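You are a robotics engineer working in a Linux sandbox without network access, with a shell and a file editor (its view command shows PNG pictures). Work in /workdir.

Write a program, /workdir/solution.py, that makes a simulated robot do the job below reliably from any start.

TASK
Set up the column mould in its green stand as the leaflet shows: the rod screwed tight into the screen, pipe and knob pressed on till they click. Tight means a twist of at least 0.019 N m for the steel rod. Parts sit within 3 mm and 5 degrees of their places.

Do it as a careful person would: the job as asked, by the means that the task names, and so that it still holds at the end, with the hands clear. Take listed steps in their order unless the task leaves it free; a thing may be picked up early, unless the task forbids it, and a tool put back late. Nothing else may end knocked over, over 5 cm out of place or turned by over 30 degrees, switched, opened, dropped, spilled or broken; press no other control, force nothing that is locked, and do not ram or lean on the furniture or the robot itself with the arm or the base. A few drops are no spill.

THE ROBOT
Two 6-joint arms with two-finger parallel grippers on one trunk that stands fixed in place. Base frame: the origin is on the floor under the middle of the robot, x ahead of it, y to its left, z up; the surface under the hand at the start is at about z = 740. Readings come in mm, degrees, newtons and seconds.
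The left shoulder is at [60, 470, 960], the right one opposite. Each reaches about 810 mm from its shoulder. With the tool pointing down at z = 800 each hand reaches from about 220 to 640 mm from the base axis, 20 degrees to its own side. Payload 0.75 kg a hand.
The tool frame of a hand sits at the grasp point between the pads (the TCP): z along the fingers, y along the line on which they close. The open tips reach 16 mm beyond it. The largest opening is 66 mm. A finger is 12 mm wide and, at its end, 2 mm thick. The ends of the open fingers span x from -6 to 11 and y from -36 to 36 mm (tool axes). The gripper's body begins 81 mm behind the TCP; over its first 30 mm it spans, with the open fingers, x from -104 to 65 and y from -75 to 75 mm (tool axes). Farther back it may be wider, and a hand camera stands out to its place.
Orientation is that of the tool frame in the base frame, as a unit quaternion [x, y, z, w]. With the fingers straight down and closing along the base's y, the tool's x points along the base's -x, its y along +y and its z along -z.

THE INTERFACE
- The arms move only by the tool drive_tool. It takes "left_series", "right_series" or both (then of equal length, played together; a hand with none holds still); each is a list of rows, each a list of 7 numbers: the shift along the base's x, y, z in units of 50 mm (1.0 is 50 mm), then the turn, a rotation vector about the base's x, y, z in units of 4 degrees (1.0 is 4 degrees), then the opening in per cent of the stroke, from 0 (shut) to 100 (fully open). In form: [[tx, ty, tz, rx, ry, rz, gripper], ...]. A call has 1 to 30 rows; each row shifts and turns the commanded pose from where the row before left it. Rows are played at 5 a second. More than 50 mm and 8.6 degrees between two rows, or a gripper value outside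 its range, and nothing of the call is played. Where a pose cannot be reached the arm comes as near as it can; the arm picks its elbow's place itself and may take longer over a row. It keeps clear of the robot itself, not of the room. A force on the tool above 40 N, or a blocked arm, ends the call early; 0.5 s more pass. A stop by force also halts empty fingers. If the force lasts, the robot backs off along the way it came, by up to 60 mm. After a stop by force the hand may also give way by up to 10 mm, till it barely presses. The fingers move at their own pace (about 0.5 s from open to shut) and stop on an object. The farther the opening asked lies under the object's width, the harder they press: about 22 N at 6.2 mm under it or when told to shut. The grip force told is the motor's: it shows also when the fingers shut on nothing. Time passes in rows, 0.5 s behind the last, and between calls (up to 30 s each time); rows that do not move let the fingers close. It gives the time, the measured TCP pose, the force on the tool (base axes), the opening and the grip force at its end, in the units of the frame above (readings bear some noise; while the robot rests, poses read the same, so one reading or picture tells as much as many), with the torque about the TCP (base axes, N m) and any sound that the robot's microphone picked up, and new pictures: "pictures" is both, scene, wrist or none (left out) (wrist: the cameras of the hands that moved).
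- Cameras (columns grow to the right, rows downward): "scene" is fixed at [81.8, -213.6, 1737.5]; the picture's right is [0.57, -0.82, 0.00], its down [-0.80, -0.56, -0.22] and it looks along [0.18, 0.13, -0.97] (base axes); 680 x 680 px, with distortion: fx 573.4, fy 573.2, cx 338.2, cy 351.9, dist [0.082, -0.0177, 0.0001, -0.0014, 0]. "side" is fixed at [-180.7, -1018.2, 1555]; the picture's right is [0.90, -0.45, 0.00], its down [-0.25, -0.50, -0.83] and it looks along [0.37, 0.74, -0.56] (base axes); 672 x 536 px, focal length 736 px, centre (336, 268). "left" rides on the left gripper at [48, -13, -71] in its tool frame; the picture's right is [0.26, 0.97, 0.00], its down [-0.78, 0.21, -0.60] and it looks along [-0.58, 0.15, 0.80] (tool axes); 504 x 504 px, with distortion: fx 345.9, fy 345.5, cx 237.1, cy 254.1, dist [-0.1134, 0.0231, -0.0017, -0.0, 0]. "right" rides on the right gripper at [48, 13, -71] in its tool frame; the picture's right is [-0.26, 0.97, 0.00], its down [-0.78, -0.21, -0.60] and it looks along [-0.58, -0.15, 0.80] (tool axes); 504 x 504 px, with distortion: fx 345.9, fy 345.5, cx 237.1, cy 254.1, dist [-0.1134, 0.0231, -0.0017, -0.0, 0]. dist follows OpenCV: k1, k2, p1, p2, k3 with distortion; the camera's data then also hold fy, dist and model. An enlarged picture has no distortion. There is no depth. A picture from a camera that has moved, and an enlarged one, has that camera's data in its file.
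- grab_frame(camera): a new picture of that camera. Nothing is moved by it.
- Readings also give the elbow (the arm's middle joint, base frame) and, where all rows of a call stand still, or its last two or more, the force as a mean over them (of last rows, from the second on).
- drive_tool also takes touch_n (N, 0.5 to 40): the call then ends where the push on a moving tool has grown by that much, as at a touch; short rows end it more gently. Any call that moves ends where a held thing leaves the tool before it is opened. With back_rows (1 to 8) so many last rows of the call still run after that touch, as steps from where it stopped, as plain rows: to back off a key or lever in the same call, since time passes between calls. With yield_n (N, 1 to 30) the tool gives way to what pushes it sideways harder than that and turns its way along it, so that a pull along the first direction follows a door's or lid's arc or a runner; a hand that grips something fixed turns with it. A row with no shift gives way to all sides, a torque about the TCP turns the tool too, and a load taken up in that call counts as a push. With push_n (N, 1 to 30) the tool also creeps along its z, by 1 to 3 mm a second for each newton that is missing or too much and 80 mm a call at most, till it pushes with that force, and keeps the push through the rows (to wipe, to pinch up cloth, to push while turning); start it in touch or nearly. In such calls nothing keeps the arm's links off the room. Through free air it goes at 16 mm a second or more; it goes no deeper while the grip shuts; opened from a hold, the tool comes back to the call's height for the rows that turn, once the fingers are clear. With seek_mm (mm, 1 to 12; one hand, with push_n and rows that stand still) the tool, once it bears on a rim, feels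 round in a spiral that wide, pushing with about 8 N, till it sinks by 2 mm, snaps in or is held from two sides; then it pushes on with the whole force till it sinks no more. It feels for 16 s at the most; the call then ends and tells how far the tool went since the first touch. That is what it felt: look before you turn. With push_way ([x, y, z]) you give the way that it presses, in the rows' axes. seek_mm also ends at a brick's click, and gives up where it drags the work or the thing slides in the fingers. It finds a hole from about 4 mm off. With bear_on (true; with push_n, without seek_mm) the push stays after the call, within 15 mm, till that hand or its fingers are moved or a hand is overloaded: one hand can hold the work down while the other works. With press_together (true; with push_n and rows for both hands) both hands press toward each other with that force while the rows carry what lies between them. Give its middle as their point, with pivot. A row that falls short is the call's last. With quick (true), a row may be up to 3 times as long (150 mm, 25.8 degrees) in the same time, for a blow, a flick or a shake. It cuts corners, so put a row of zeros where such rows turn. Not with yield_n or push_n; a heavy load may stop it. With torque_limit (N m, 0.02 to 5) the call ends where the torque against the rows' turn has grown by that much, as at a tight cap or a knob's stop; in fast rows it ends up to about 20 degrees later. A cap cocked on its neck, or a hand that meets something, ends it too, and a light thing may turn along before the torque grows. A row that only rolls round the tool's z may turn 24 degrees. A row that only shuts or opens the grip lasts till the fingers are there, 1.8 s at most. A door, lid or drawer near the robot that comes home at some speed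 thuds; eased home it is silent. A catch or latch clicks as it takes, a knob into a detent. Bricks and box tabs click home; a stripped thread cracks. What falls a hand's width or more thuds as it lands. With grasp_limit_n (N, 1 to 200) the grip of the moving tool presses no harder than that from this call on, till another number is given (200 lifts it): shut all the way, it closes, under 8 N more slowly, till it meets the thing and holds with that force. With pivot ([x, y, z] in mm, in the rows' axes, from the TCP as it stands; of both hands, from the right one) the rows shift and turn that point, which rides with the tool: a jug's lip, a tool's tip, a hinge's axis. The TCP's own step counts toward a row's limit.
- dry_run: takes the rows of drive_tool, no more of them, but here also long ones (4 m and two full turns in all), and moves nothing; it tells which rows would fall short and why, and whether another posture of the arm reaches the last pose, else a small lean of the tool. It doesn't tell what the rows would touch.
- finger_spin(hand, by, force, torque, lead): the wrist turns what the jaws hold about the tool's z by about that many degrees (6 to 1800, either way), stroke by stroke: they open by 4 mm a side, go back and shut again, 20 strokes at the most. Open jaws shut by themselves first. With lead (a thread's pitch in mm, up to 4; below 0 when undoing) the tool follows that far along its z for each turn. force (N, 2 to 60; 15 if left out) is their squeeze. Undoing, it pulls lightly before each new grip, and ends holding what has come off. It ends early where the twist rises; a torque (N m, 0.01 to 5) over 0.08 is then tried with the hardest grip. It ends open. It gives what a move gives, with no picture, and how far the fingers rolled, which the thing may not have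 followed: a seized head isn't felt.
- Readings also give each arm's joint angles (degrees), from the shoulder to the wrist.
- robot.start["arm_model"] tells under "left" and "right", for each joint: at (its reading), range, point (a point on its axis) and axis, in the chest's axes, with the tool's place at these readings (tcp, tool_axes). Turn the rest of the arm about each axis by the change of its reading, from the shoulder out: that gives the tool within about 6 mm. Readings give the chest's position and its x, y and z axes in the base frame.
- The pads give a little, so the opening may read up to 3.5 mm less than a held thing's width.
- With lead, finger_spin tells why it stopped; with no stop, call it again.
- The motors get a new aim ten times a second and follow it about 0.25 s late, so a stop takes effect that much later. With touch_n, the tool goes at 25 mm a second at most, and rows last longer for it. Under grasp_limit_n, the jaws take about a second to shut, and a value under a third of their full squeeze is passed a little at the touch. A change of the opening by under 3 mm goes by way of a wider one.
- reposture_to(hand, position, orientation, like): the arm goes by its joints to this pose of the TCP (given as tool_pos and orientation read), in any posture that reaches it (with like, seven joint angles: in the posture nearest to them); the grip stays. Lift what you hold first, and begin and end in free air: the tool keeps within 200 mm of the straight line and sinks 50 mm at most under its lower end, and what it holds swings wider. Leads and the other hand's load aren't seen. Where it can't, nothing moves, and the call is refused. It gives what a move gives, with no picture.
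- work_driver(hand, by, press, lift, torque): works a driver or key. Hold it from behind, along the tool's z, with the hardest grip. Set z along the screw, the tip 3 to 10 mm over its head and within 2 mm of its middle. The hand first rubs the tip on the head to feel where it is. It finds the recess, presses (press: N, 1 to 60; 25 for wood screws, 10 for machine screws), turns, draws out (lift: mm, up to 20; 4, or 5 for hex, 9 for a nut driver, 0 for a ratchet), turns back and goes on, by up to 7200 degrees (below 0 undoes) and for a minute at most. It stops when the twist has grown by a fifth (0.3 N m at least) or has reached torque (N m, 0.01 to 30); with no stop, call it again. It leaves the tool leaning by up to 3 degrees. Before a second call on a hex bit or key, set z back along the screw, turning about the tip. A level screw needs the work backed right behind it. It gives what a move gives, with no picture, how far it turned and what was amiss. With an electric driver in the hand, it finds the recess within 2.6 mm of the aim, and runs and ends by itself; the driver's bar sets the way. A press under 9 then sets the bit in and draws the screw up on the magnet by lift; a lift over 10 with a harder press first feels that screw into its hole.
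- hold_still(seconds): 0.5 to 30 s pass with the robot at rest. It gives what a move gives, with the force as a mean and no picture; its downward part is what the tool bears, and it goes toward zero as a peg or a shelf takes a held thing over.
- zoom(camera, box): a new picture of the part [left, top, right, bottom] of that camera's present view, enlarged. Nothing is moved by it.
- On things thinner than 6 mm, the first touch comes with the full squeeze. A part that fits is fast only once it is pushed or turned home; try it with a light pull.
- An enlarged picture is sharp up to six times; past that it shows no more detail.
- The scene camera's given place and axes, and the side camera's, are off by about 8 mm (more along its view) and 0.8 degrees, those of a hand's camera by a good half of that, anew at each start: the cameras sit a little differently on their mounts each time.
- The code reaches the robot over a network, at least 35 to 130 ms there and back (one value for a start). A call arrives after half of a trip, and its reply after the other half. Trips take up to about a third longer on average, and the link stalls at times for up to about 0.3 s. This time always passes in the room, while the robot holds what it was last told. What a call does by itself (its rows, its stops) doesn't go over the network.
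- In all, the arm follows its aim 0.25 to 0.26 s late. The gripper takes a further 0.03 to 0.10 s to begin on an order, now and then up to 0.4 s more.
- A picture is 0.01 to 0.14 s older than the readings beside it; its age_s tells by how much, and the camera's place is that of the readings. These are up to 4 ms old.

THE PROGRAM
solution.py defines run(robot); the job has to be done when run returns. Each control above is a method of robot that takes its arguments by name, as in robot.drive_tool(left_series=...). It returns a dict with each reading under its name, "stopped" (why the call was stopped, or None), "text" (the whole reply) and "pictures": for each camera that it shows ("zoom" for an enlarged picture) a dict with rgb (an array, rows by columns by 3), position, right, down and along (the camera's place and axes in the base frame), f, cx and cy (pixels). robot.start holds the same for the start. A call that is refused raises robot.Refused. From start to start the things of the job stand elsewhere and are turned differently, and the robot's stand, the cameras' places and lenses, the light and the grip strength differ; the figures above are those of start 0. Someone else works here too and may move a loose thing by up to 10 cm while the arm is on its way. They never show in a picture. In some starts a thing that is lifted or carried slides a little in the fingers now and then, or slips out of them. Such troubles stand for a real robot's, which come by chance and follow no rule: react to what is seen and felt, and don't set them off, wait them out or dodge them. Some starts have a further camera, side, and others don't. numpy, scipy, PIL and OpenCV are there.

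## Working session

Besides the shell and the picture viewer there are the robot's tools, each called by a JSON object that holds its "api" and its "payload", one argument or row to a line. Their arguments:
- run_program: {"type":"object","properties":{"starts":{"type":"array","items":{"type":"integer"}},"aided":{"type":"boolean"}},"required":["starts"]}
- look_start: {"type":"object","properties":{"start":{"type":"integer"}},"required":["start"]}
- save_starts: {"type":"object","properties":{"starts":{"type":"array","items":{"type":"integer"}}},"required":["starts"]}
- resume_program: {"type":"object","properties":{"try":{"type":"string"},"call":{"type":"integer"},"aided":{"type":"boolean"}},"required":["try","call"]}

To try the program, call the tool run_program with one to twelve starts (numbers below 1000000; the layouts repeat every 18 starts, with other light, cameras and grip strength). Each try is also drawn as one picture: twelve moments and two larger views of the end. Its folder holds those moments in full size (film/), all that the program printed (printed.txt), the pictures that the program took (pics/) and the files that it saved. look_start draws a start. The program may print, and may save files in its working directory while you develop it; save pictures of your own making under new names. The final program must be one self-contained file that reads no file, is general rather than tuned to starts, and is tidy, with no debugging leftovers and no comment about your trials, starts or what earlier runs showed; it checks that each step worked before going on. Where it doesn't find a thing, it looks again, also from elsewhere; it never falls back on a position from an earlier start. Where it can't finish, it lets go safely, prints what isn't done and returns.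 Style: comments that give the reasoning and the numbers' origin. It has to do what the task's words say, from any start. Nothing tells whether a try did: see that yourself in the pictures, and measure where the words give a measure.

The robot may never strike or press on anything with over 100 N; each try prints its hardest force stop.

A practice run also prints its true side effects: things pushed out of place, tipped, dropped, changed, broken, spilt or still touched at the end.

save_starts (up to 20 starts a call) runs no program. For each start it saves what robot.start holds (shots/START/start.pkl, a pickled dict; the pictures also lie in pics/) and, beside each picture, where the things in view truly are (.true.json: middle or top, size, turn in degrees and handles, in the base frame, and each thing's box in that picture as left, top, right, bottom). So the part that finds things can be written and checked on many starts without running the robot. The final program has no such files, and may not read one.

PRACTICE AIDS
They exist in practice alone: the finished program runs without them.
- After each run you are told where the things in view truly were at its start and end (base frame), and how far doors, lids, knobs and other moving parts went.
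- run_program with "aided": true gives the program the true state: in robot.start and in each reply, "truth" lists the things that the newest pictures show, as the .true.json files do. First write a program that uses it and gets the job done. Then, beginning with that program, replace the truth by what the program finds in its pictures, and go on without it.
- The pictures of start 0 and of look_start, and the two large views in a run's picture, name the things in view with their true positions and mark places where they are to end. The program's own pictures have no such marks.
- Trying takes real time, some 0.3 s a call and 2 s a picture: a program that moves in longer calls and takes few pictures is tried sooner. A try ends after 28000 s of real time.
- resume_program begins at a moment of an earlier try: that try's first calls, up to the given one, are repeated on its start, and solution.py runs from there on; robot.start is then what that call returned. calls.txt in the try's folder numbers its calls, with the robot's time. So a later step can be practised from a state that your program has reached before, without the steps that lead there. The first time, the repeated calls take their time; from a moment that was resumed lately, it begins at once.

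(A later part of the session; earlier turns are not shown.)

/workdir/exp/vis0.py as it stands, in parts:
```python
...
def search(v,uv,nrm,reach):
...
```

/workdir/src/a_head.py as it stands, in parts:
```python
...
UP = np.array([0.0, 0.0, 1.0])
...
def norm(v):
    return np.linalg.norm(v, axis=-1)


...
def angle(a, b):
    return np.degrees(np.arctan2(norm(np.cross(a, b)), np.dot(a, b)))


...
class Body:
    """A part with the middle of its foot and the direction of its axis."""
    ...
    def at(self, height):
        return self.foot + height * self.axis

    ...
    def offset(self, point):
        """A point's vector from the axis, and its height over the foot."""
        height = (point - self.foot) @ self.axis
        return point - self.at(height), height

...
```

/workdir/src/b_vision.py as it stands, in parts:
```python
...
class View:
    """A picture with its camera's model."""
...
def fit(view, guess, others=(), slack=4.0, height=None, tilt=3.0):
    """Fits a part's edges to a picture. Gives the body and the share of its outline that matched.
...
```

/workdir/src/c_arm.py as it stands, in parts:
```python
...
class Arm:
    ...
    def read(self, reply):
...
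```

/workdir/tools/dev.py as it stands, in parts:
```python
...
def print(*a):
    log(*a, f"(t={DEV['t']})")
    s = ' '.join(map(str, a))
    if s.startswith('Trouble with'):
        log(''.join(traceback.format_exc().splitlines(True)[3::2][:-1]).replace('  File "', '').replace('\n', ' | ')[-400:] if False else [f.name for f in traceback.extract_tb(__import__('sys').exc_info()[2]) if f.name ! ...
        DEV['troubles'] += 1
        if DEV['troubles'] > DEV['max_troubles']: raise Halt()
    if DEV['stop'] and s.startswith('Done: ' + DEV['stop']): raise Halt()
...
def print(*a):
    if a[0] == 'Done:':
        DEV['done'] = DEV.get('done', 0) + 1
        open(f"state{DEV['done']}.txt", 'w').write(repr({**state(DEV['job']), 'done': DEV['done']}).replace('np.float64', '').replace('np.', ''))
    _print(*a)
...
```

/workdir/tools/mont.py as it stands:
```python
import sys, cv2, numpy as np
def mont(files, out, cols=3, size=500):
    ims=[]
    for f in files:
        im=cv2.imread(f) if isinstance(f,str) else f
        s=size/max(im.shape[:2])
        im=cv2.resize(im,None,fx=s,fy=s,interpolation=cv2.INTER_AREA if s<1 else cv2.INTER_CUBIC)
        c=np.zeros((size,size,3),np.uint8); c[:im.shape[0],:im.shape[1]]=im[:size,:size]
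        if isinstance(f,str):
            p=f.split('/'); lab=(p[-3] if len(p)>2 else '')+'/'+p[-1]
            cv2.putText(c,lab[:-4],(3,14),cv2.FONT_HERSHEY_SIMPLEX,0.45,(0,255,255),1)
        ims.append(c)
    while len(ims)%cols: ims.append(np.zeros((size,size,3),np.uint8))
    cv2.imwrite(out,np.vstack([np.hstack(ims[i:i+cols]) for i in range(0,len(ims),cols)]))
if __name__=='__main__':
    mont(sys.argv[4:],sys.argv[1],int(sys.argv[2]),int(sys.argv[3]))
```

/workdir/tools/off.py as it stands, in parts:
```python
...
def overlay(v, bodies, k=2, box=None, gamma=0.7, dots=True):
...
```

View /workdir/runs/050_start76/film.png

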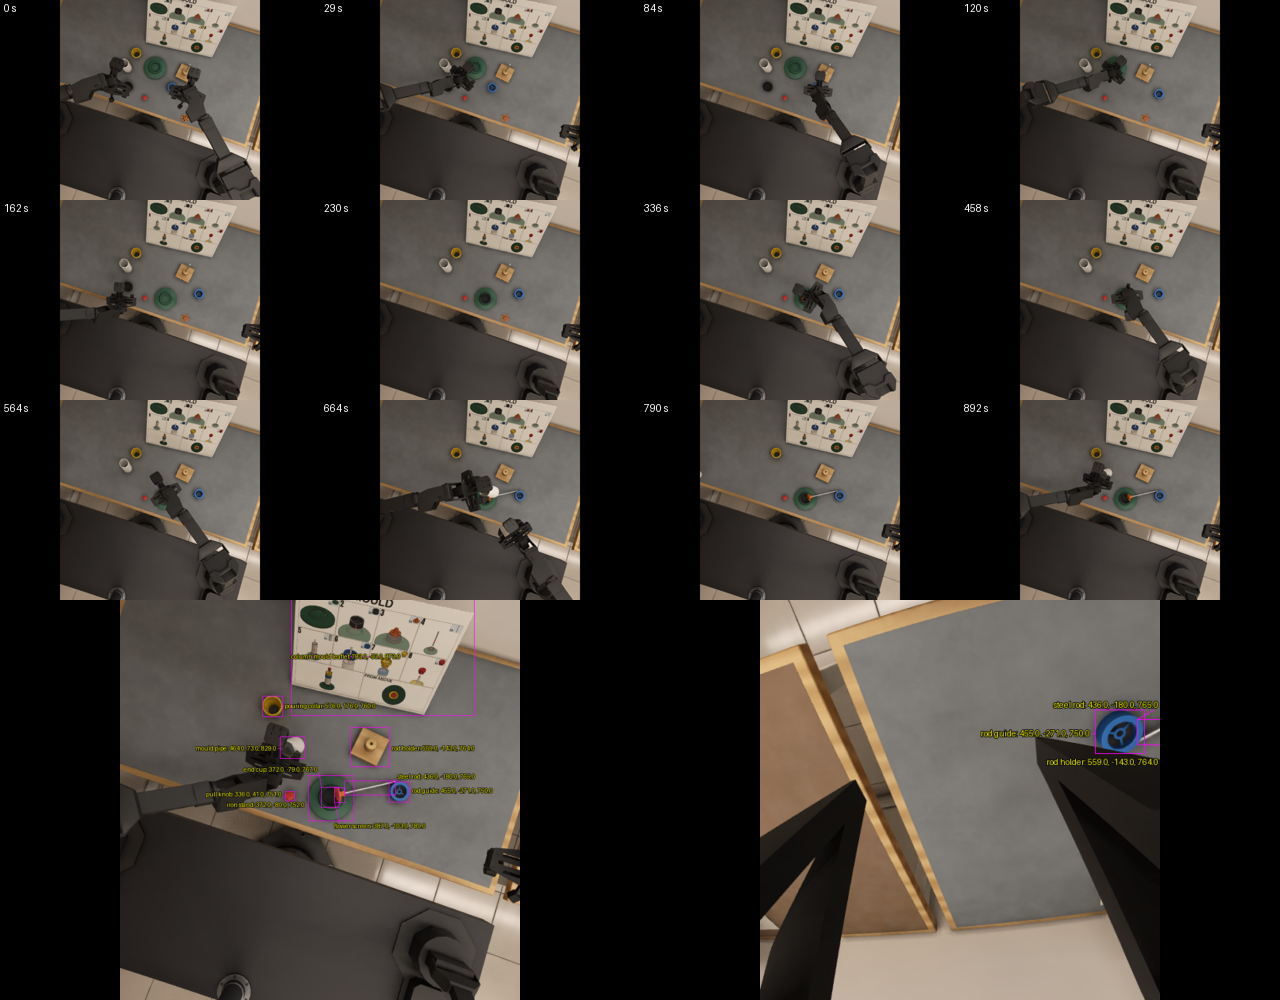

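```bash
cd /workdir && P=runs/050_start76/pics; python3 tools/mont.py tmp/a.png 4 400 $P/467_zoom.png $P/473_zoom.png $P/477_right.png $P/478_zoom.png $P/479_zoom.png $P/488_zoom.png $P/489_right.png $P/490_zoom.png $P/491_zoom.png $P/494_zoom.png $P/499_zoom.png $P/516_zoom.png; sed -n 425,458p runs/050_start76/calls.txt | tr '\n' ';'
```

```text
425 610.3 s zoom;426 613.5 s drive_tool;427 615.7 s drive_tool;428 617.7 s drive_tool;429 618.7 s drive_tool;430 618.8 s zoom;431 621.4 s drive_tool;432 623.6 s drive_tool;433 624.6 s drive_tool;434 624.8 s grab_frame;435 625.2 s zoom;436 625.5 s zoom;437 627.3 s drive_tool;438 628.3 s drive_tool;439 629.5 s drive_tool;440 630.7 s drive_tool;441 631.8 s drive_tool;442 632.6 s drive_tool;443 633.4 s drive_tool;444 634.4 s drive_tool;445 634.5 s zoom;446 635.0 s grab_frame;447 635.5 s zoom;448 635.8 s zoom;449 640.2 s drive_tool;450 641.2 s drive_tool;451 641.3 s zoom;452 663.8 s drive_tool;453 665.3 s drive_tool;454 666.3 s drive_tool;455 666.4 s zoom;456 685.1 s drive_tool;457 686.8 s drive_tool;458 688.8 s drive_tool;
```

View /workdir/tmp/a.png

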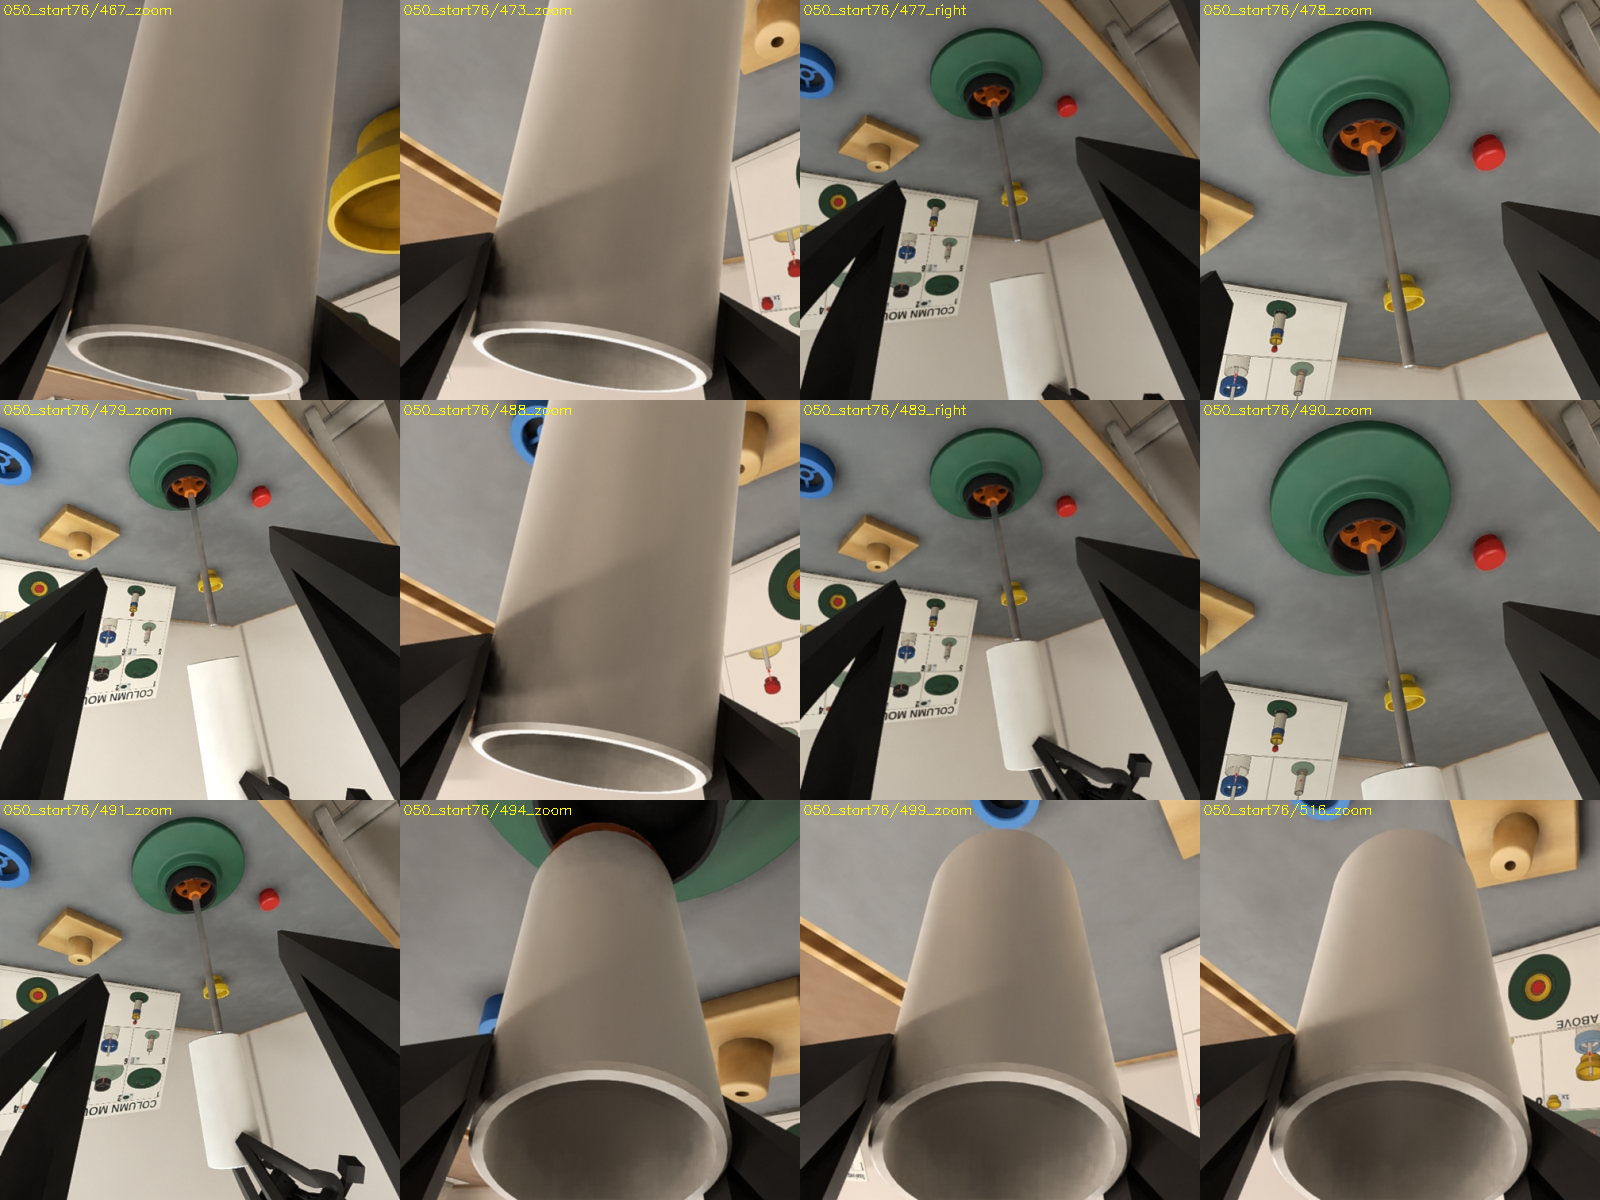

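```bash
cd /workdir && cat > exp/watchstat.py <<'EOF'
import re,sys,glob,numpy as np
for d in sorted(sum((glob.glob(f'runs/{a}_*') for a in sys.argv[1:]),[])):
    L=open(d+'/out.txt').read().split('\n'); out=[]
    for i,l in enumerate(L):
        m=re.search(r'^\[(\d+)\]\s+watch off \(array\(\[([^\]]*)\]\), np.float64\(([^)]*)\)',l)
        if m:
            v=np.array(m[2].split(','),float); q=re.search(r'q (\S+)',L[i-2])[1]
            out.append(f"[{m[1]}] {v[0]:5.1f},{v[1]:5.1f} h{float(m[3]):.0f} q{q}")
    print(d[5:].ljust(12),' | '.join(out))
EOF
python3 exp/watchstat.py 045 047 048 049; cat tools/off.py
```

```text
045_start0   [435]  -6.7, -1.5 h233 q0.90 | [453]  11.3, -5.7 h47 q0.91 | [459]  -1.4, -1.5 h47 q0.92
045_start11  [429]  -2.1,  0.2 h235 q0.85 | [447]   8.5,  0.6 h45 q0.88 | [455]  -1.3,  1.3 h48 q0.89
045_start14  [413]   1.5, 12.2 h233 q0.89 | [432]   8.7, -1.6 h46 q0.85 | [440]   0.2,  1.1 h47 q0.84
045_start15  [521]   6.9,  0.8 h233 q0.83 | [539]  -3.5,  1.7 h47 q0.88
045_start17  [511]   1.5,  1.8 h237 q0.93 | [530]  -2.5, -0.6 h47 q0.86
045_start20  [476]  14.0,-24.9 h234 q0.85 | [495] -13.5,  7.0 h45 q0.83 | [504]  -1.6,  0.6 h48 q0.83
045_start22  [425]   6.3, -1.5 h242 q0.87 | [442]  -4.1,  4.3 h46 q0.88 | [450]   0.5, -0.2 h47 q0.85
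045_start25  [448]  10.9,  7.0 h231 q0.92 | [467]  -9.2,  3.9 h48 q0.89 | [474]   0.8, -1.9 h48 q0.90
045_start3   [434]  -4.4,  1.5 h207 q0.97 | [452]   4.6, -5.6 h45 q0.88 | [461]  -1.8,  0.2 h47 q0.89
045_start31  [427]   4.1,-15.1 h229 q0.89 | [444]  -1.9,  1.5 h47 q0.89
045_start34  [406]  10.4,  6.9 h231 q0.87 | [424] -10.1, -2.1 h48 q0.87 | [433]   0.0, -0.9 h48 q0.88
045_start8   [394]   6.3, -6.8 h241 q0.86 | [412]  -4.4,  4.4 h48 q0.86 | [418]  -1.6, -3.4 h45 q0.86
047_start3   [435]  -2.8,  3.3 h228 q0.90 | [454]   4.4, -7.9 h46 q0.84 | [461]  -1.8,  2.0 h45 q0.84
047_start37  [455]   1.3,  2.0 h238 q0.96 | [473]  -1.0, -1.5 h46 q0.88
047_start38  [481]  15.8,-15.3 h234 q0.96 | [500] -12.3,  8.8 h45 q0.82 | [508]  -0.3, -0.5 h48 q0.82
047_start39  [467]   7.6, 14.4 h233 q0.87 | [484]   4.5, -2.1 h43 q0.85 | [494]  -1.2, -1.0 h49 q0.85
047_start40  [441]   3.6,  0.1 h239 q0.89 | [460]  -3.0,  4.5 h46 q0.86 | [466]  -2.0, -0.3 h47 q0.85
047_start41  [438]  14.7,  1.0 h234 q0.89 | [456]  -4.7,  1.3 h44 q0.85 | [463]  -0.0,  0.6 h46 q0.85
047_start42  [410]  12.4,-17.1 h231 q0.93 | [429]  -3.5,  3.2 h46 q0.88 | [435]   0.8, -0.0 h47 q0.87
047_start44  [368]  -2.7, -2.8 h239 q0.94 | [388]  -0.1,  6.8 h48 q0.85 | [395]  -0.6,  0.9 h47 q0.84 | [409]   0.1,  0.4 h46 q0.83 | [425]   2.0,  0.2 h48 q0.85 | [442]   0.7,  1.3 h47 q0.85
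047_start45  [427]   5.9, -8.1 h238 q0.93 | [445]  -1.8,  9.1 h47 q0.83 | [451]   0.8, -0.6 h49 q0.84
047_start46  [454]  -6.6, -3.5 h232 q0.91 | [473]  -1.6,  2.0 h47 q0.88
047_start48  
047_start50  [474]   1.0,  8.4 h235 q0.90 | [493]   7.4, -1.1 h45 q0.85 | [502]  -0.3,  0.8 h48 q0.85
048_start39  [433]   8.8, 17.8 h230 q0.86 | [451]   3.1, -2.0 h43 q0.84 | [466]   0.6, -5.6 h52 q0.84 | [472]  -0.8, -0.8 h48 q0.85
048_start48  [405]   5.2, -5.8 h234 q0.89 | [424]  -2.5,  2.0 h48 q0.84
048_start51  [414]   3.0, -1.8 h231 q0.85 | [433]  -2.4,  2.4 h46 q0.90
048_start52  [403]   9.2,  8.0 h234 q0.88 | [422]  -8.8,  0.7 h46 q0.88 | [430]  -1.6, -0.1 h47 q0.89
048_start53  [436]   5.8,  8.0 h236 q0.92 | [455]  -0.3, -5.9 h47 q0.88 | [464]  -0.5,  0.7 h48 q0.88
048_start54  [471]  -7.5,  0.1 h234 q0.94 | [490]   7.3, -0.9 h49 q0.82 | [496]  -0.5,  0.6 h45 q0.82
048_start55  [466]   1.2,  0.6 h239 q0.93 | [485]   0.1,  0.4 h47 q0.88
048_start56  [486]  17.2,-13.6 h235 q0.91 | [504] -11.0,  7.7 h46 q0.83 | [512]   0.4,  1.2 h48 q0.85
048_start57  [447]  -5.5,  3.2 h231 q0.84 | [465]   5.0, -4.8 h46 q0.85 | [474]  -0.9,  0.3 h48 q0.86
048_start58  [450]   4.8,  1.7 h244 q0.97 | [469]  -6.7,  1.2 h45 q0.86 | [478]   0.1,  0.3 h48 q0.88
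048_start59  [432]   9.4,  3.1 h233 q0.89 | [451]  -5.0,  1.4 h43 q0.85 | [458]  -0.4, -0.8 h47 q0.86
048_start60  [430]  17.3,-16.7 h233 q0.94 | [448] -16.0,  8.0 h47 q0.87 | [455]   0.7,  0.4 h46 q0.89
049_start61  [469]  11.1,  0.5 h235 q0.86 | [488]  -9.8,  4.3 h47 q0.88 | [496]  -0.9,  0.7 h46 q0.88
049_start62  [363]  -2.6, -1.9 h238 q0.79 | [382]   4.0,  6.3 h47 q0.88 | [389]  -0.4,  1.8 h48 q0.87
049_start63  [422]   7.5, -5.8 h237 q0.98 | [440]  -5.9,  6.6 h48 q0.85 | [450]  -0.8, -0.8 h47 q0.85
049_start64  [429]   1.0, -0.8 h232 q0.93 | [447]  -1.2, -0.9 h47 q0.86
049_start65  [431]  -2.9,  1.7 h236 q0.90 | [449]   6.5,  0.4 h44 q0.89 | [459]  -0.6,  0.0 h48 q0.88
049_start66  [399]   3.9,  6.4 h238 q0.88 | [417]   2.2,  1.2 h46 q0.89
049_start67  [414]   0.8,-14.3 h233 q0.86 | [432]   0.2,  1.6 h47 q0.88
049_start68  [386]   4.6,  6.9 h235 q0.85 | [404]   7.1, -1.1 h45 q0.83 | [414]   0.5,  1.0 h48 q0.84
049_start69  [390]   1.9, -0.3 h232 q0.86 | [408]   0.3, -1.1 h46 q0.89
049_start70  [423]   5.6,  7.0 h232 q0.89 | [440] -11.4, -2.1 h43 q0.88 | [449]  -1.2, -1.2 h47 q0.89
049_start71  [436]   3.8,  3.2 h235 q0.93 | [455]  -2.0, -1.9 h47 q0.89 | [469]   0.3, -1.4 h47 q0.89
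049_start72  [465]  -6.4,  5.4 h233 q0.92 | [482]   7.1,  1.0 h49 q0.87 | [489]   0.1,  0.7 h47 q0.85
import glob
exec(''.join(open(f).read() for f in sorted(glob.glob('/workdir/src/[a-z]_*.py'))))
import pickle
np.set_printoptions(precision=2, suppress=True, linewidth=200)
def loadv(f):
    d = pickle.load(open(f, 'rb')); v = View.__new__(View)
    v.rgb = cv2.imdecode(d['png'], 1); v.blind = cv2.imdecode(d['blind'], 0)
    for n in ('pos', 'axes', 'f', 'centre', 'dist'): setattr(v, n, d[n])
    v.size = np.array(v.rgb.shape[1::-1]); v.smooth = cv2.GaussianBlur(v.rgb.astype(np.float32), (0, 0), 0.7)
    v.fits = [(Body(*g), [Body(*x) for x in o], a, k, Body(*b), s) for g, o, a, k, b, s in d['fits']]
    return v
def overlay(v, bodies, k=2, box=None, gamma=0.7, dots=True):
    im = cv2.resize((255 * (v.rgb[..., ::-1] / 255) ** gamma).astype(np.uint8), None, fx=k, fy=k, interpolation=cv2.INTER_CUBIC)
    for b in bodies:
        p, t, o = visible_edges(v, b, [x for x in bodies if x is not b])
        if not len(p): continue
        px, nr = v.normals(p, t); off, st = v.edges_along(px, nr, 2)
        for a, g, ol in zip(px, (st / (1 + (off / .8) ** 2)).max(1) > 0.15, o):
            cv2.circle(im, tuple(np.rint(((a + .5) * k - .5) * 16).astype(int)), 20 if ol else 12, (255, 255, 0) if g else (255, 0, 255), -1, cv2.LINE_AA, 4)
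    if box is not None: im = im[max(0,int(box[1] * k)):int(box[3] * k), max(0,int(box[0] * k)):int(box[2] * k)]
    return im
def around(v, b, m=1.3):
    px = np.clip(v.project(visible_edges(v, b, [])[0]), 0, v.size); c = (px.min(0) + px.max(0)) / 2; h = (px.max(0) - px.min(0)).max() / 2 * m
    return (*(c - h), *(c + h))
import sys; sys.path.insert(0, '/workdir/tools')
from mont import mont
```

```bash
cd /workdir && cat > exp/watch2.py <<'EOF'
import re,sys,glob,numpy as np
np.set_printoptions(precision=1,suppress=True)
num=lambda s: np.array(s.replace(',',' ').split(),float)
for d in sorted(sum((glob.glob(f'runs/{a}_*') for a in sys.argv[1:]),[])):
    L=open(d+'/out.txt').read().split('\n'); out=[]
    for i,l in enumerate(L):
        if 'watch off' in l:
            a=re.search(r'fit pipe \[([^\]]*)\] tilt \[([^\]]*)\] q (\S+).*\| pipe \[([^\]]*)\] z(\S+) t(\S+)',L[i-2])
            b=re.search(r'fit mould to rod \[([^\]]*)\] tilt \[([^\]]*)\] q (\S+).*\| stand \[([^\]]*)\]',L[i-1])
            if not a or not b: continue
            p,t,m,mt=num(a[1]),np.radians(num(a[2])),num(b[1]),np.radians(num(b[2]))
            mid=p[:2]+55*t-(m[:2]+mt*(p[2]+55-m[2]))
            true=num(a[4])-num(b[4])
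            out.append(f"true {true} err {mid-true} dz {p[2]-m[2]-float(a[5])+740:.0f} tilt {np.degrees(np.linalg.norm(t-mt)):.1f}/{a[6]}")
    print(d[5:].ljust(12),' | '.join(out[:2]))
EOF
python3 exp/watch2.py 045 047 048 049
```

```text
045_start0   true [-5.  2.] err [ 1.7 -4.7] dz 1 tilt 4.0/4 | true [11. -4.] err [-0.5 -0.6] dz 0 tilt 1.4/1
045_start11  true [-2. -2.] err [1.  1.3] dz 1 tilt 1.3/1 | true [8. 2.] err [ 0.1 -0.1] dz 1 tilt 1.5/1
045_start14  true [ 2. 10.] err [1.  0.8] dz 1 tilt 1.9/2 | true [ 9. -1.] err [-0.3 -0.4] dz 0 tilt 0.2/0
045_start15  true [ 6. -1.] err [1.6 1.7] dz 1 tilt 0.5/1 | true [-4.  3.] err [-0.2 -0.1] dz 1 tilt 1.4/1
045_start17  true [1. 1.] err [0.6 0.6] dz 1 tilt 0.2/0 | true [-2.  0.] err [-0.7 -0.3] dz 1 tilt 0.3/0
045_start20  true [  8. -18.] err [ 5.8 -6.9] dz -2 tilt 0.2/1 | true [-13.   7.] err [-0.  -0.2] dz 0 tilt 0.5/0
045_start22  true [6. 0.] err [-0.7 -1.6] dz 1 tilt 0.8/1 | true [-4.  6.] err [-0.6 -0.5] dz 1 tilt 1.4/1
045_start25  true [7. 7.] err [2.5 1.1] dz 2 tilt 1.7/2 | true [-10.   3.] err [0.7 1.1] dz 0 tilt 0.3/0
045_start3   true [-3. -1.] err [1.2 1.3] dz 2 tilt 3.0/3 | true [ 3. -5.] err [-0.  -0.5] dz 2 tilt 1.6/2
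045_start31  true [  3. -17.] err [1.6 2.1] dz 1 tilt 0.6/1 | true [-3.  3.] err [ 0.1 -0.3] dz 1 tilt 1.7/2
045_start34  true [8. 5.] err [1.2 2.1] dz 2 tilt 1.5/2 | true [-11.  -1.] err [ 0.3 -0.1] dz 1 tilt 1.3/1
045_start8   true [-1. -1.] err [ 7.7 -6.2] dz -2 tilt 0.5/1 | true [-4.  5.] err [ 0.8 -0.1] dz 1 tilt 1.3/1
047_start3   true [-4. -2.] err [2.1 2.9] dz 2 tilt 2.8/3 | true [ 4. -8.] err [-0.4  0.9] dz 1 tilt 1.2/1
047_start37  true [2. 1.] err [0.6 1.1] dz 1 tilt 1.1/1 | true [-1.  0.] err [-0.1  0.4] dz 1 tilt 2.0/2
047_start38  true [12. -9.] err [ 4.  -5.3] dz 0 tilt 0.9/1 | true [-12.   8.] err [-0.2 -1.1] dz 1 tilt 2.1/2
047_start39  true [ 7. 11.] err [1.3 1.4] dz 2 tilt 2.1/3 | true [ 3. -2.] err [0.1 0.1] dz 2 tilt 1.5/2
047_start40  true [2. 0.] err [2.5 1.7] dz 2 tilt 2.0/3 | true [-3.  6.] err [0.1 0.2] dz 2 tilt 1.9/2
047_start41  true [13.  0.] err [1.2 1.3] dz 1 tilt 0.5/1 | true [-4.  3.] err [-0.8 -0.8] dz 1 tilt 0.9/1
047_start42  true [ 10. -18.] err [2.8 0.9] dz 1 tilt 0.4/0 | true [-5.  4.] err [ 0.4 -0.2] dz 2 tilt 1.3/1
047_start44  true [-3.  0.] err [ 0.4 -1.7] dz -1 tilt 1.3/1 | true [0. 4.] err [-0.1  0.2] dz 1 tilt 2.7/3
047_start45  true [ 3. -2.] err [ 3.4 -4.2] dz -0 tilt 2.1/1 | true [-2.  7.] err [0.1 0. ] dz 1 tilt 2.2/2
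047_start46  true [-8.  3.] err [ 1.2 -5.9] dz -0 tilt 0.7/1 | true [-2.  2.] err [ 0.3 -0.6] dz -0 tilt 0.6/1
047_start48  
047_start50  true [1. 6.] err [1.2 1.6] dz 1 tilt 1.7/2 | true [7. 1.] err [-0.6 -0.5] dz 2 tilt 2.0/2
048_start39  true [ 7. 14.] err [1.9 1.6] dz 2 tilt 2.2/3 | true [ 1. -1.] err [0.7 0.2] dz 2 tilt 1.9/2
048_start48  true [ 4. -3.] err [ 0.6 -2.2] dz -2 tilt 0.9/0 | true [-3.  1.] err [ 0.  -0.1] dz 0 tilt 1.2/1
048_start51  true [ 3. -3.] err [0.3 0.7] dz 0 tilt 0.5/1 | true [-3.  4.] err [-0.4 -0.7] dz 1 tilt 1.5/1
048_start52  true [8. 8.] err [0.1 1. ] dz 1 tilt 1.4/2 | true [-9.  0.] err [-0.2 -0.1] dz 1 tilt 0.9/1
048_start53  true [5. 4.] err [1.  2.9] dz 1 tilt 1.3/2 | true [-1. -5.] err [-0.3  0.3] dz 1 tilt 1.6/1
048_start54  true [-6.  4.] err [ 0.5 -3.6] dz -0 tilt 2.3/2 | true [ 7. -2.] err [-0.6 -0.4] dz 1 tilt 1.8/2
048_start55  true [2. 1.] err [-0.  -0.5] dz -0 tilt 0.7/1 | true [-1.  2.] err [ 0.6 -0.3] dz 1 tilt 1.6/2
048_start56  true [13. -8.] err [ 4.6 -5.4] dz -0 tilt 0.5/1 | true [-11.   7.] err [ 0.5 -0.5] dz 1 tilt 1.3/1
048_start57  true [-5.  1.] err [0.5 0.4] dz 1 tilt 2.1/3 | true [ 4. -4.] err [-0.6 -0.6] dz 1 tilt 1.7/2
048_start58  true [3. 1.] err [0.9 1. ] dz 1 tilt 0.8/1 | true [-6.  2.] err [-0.6 -0.4] dz 1 tilt 0.4/0
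048_start59  true [7. 2.] err [1.9 0.6] dz 1 tilt 0.6/1 | true [-6.  3.] err [ 0.7 -0.6] dz 0 tilt 1.0/1
048_start60  true [ 13. -16.] err [1.7 1.2] dz 3 tilt 3.7/4 | true [-18.   8.] err [0.9 0. ] dz 1 tilt 1.0/1
049_start61  true [9. 2.] err [ 0.2 -0.7] dz 2 tilt 2.1/2 | true [-10.   3.] err [0.2 0.4] dz 1 tilt 0.9/1
049_start62  true [-1.  0.] err [-1.4 -0.3] dz 0 tilt 1.6/1 | true [4. 3.] err [-0.6  1. ] dz 1 tilt 2.5/2
049_start63  true [4. 0.] err [ 3.  -4.8] dz -1 tilt 1.1/1 | true [-5.  5.] err [-0.4  0.1] dz 1 tilt 1.7/2
049_start64  true [0. 1.] err [ 0.3 -1. ] dz -0 tilt 1.1/0 | true [-2. -2.] err [ 0.3 -0.7] dz 0 tilt 2.1/2
049_start65  true [-3. -2.] err [1.4 2.9] dz 1 tilt 1.6/2 | true [6. 1.] err [-0.4  0.5] dz 2 tilt 1.4/1
049_start66  true [3. 6.] err [1.5 0.5] dz 0 tilt 0.6/0 | true [2. 2.] err [-0.4 -0.1] dz 1 tilt 1.0/1
049_start67  true [  0. -15.] err [0.7 0.6] dz 1 tilt 0.1/0 | true [0. 4.] err [-0.4 -1.2] dz 1 tilt 1.4/1
049_start68  true [5. 4.] err [0.8 1.6] dz 2 tilt 1.9/2 | true [6. 0.] err [ 0.1 -0.3] dz 1 tilt 1.3/1
049_start69  true [ 2. -3.] err [1.1 1.9] dz 1 tilt 1.2/1 | true [0. 0.] err [0.  0.2] dz 1 tilt 1.4/1
049_start70  true [3. 5.] err [1.1 1.8] dz 1 tilt 1.4/2 | true [-12.  -2.] err [0.1 0.2] dz 1 tilt 0.5/1
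049_start71  true [3. 1.] err [0.8 1.8] dz 0 tilt 0.3/0 | true [-3. -1.] err [ 0.  -0.2] dz 1 tilt 1.1/1
049_start72  true [-5.  8.] err [ 0.  -1.5] dz 0 tilt 2.1/2 | true [ 7. -1.] err [-0.7 -0.2] dz 2 tilt 2.3/2
```

```bash
cd /workdir && cat runs/050_start76/pics/479_zoom.json | head -c 600; cat > exp/w76.py <<'EOF'
exec(open('tools/off.py').read())
import json
def pv(f):
    d=json.load(open(f+'.json')); d=d.get('camera',d); d['rgb']=cv2.imread(f+'.png')[...,::-1]; return View(d)
ims=[]
for n,z in (('479',975),('491',950)):
    v=pv(f'runs/050_start76/pics/{n}_zoom')
    m,q=fit(v,Body('mould to rod',np.array([372.,-80,740]),UP),slack=20,height=15); print(m,q)
    for off in ([0,0],[10,-10],[10,10],[-10,-10],[-10,10],[0,-20]):
        g=Body('pipe',m.at(z-740)+[*off,0],m.axis)
        b,q=fit(v,g,[m],slack=28); print(off,m.offset(b.foot),angle(b.axis,m.axis),q)
        if off in([0,0],[10,10]): cv2.imwrite(f'tmp/o{len(ims)}.png',overlay(v,[b,m],k=2)); ims.append(f'tmp/o{len(ims)}.png')
import os; os.system('python3 tools/mont.py tmp/a.png 2 800 '+' '.join(ims))
EOF
python3 exp/w76.py
```

```text
{"position": [204.1, -271.7, 1013.2], "right": [-0.615, 0.7653, 0.1901], "down": [0.4141, 0.1082, 0.9038], "along": [0.671, 0.6346, -0.3834], "f": 325.7, "cx": 233.6, "cy": 237.1, "age_s": 0.112}Body(name='mould to rod', foot=array([368.21, -75.84, 744.41]), axis=array([ 0.04, -0.04,  1.  ])) 0.9658119658119658
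[0, 0] (array([-10.86, -12.23,  -0.03]), np.float64(245.26730408600022)) 3.5580040804457003 0.9166666666666666
[10, -10] (array([-10.7 , -12.1 ,  -0.04]), np.float64(245.32013712339227)) 3.399219388228703 0.9166666666666666
[10, 10] (array([-10.69, -12.09,  -0.04]), np.float64(245.3055336207759)) 3.4261914706846537 0.9252336448598131
[-10, -10] (array([-11.12, -12.49,  -0.03]), np.float64(244.00852387987553)) 3.819303268006616 0.908256880733945
[-10, 10] (array([-11.04, -12.43,  -0.03]), np.float64(244.02500026115123)) 3.753752768110371 0.8990825688073395
[0, -20] (array([-11.15, -12.51,  -0.03]), np.float64(244.0056030615744)) 3.8344924621589676 0.9174311926605505
Body(name='mould to rod', foot=array([368.29, -75.81, 744.24]), axis=array([ 0.04, -0.04,  1.  ])) 0.9596774193548387
[0, 0] (array([19.28, 14.17, -0.25]), np.float64(209.49405697723213)) 1.7632993893404625 0.9043478260869565
[10, -10] (array([19.29, 14.18, -0.25]), np.float64(209.4957832084749)) 1.7582332017167792 0.9043478260869565
[10, 10] (array([19.28, 14.17, -0.25]), np.float64(209.50151583289386)) 1.764757811504584 0.9130434782608695
[-10, -10] (array([19.24, 14.14, -0.25]), np.float64(209.4960231024602)) 1.7607051700950525 0.9130434782608695
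[-10, 10] (array([19.29, 14.18, -0.25]), np.float64(209.4959998557168)) 1.7566324568009652 0.9130434782608695
[0, -20] (array([19.24, 14.13, -0.25]), np.float64(209.49449120050184)) 1.729255120184039 0.9122807017543859
```

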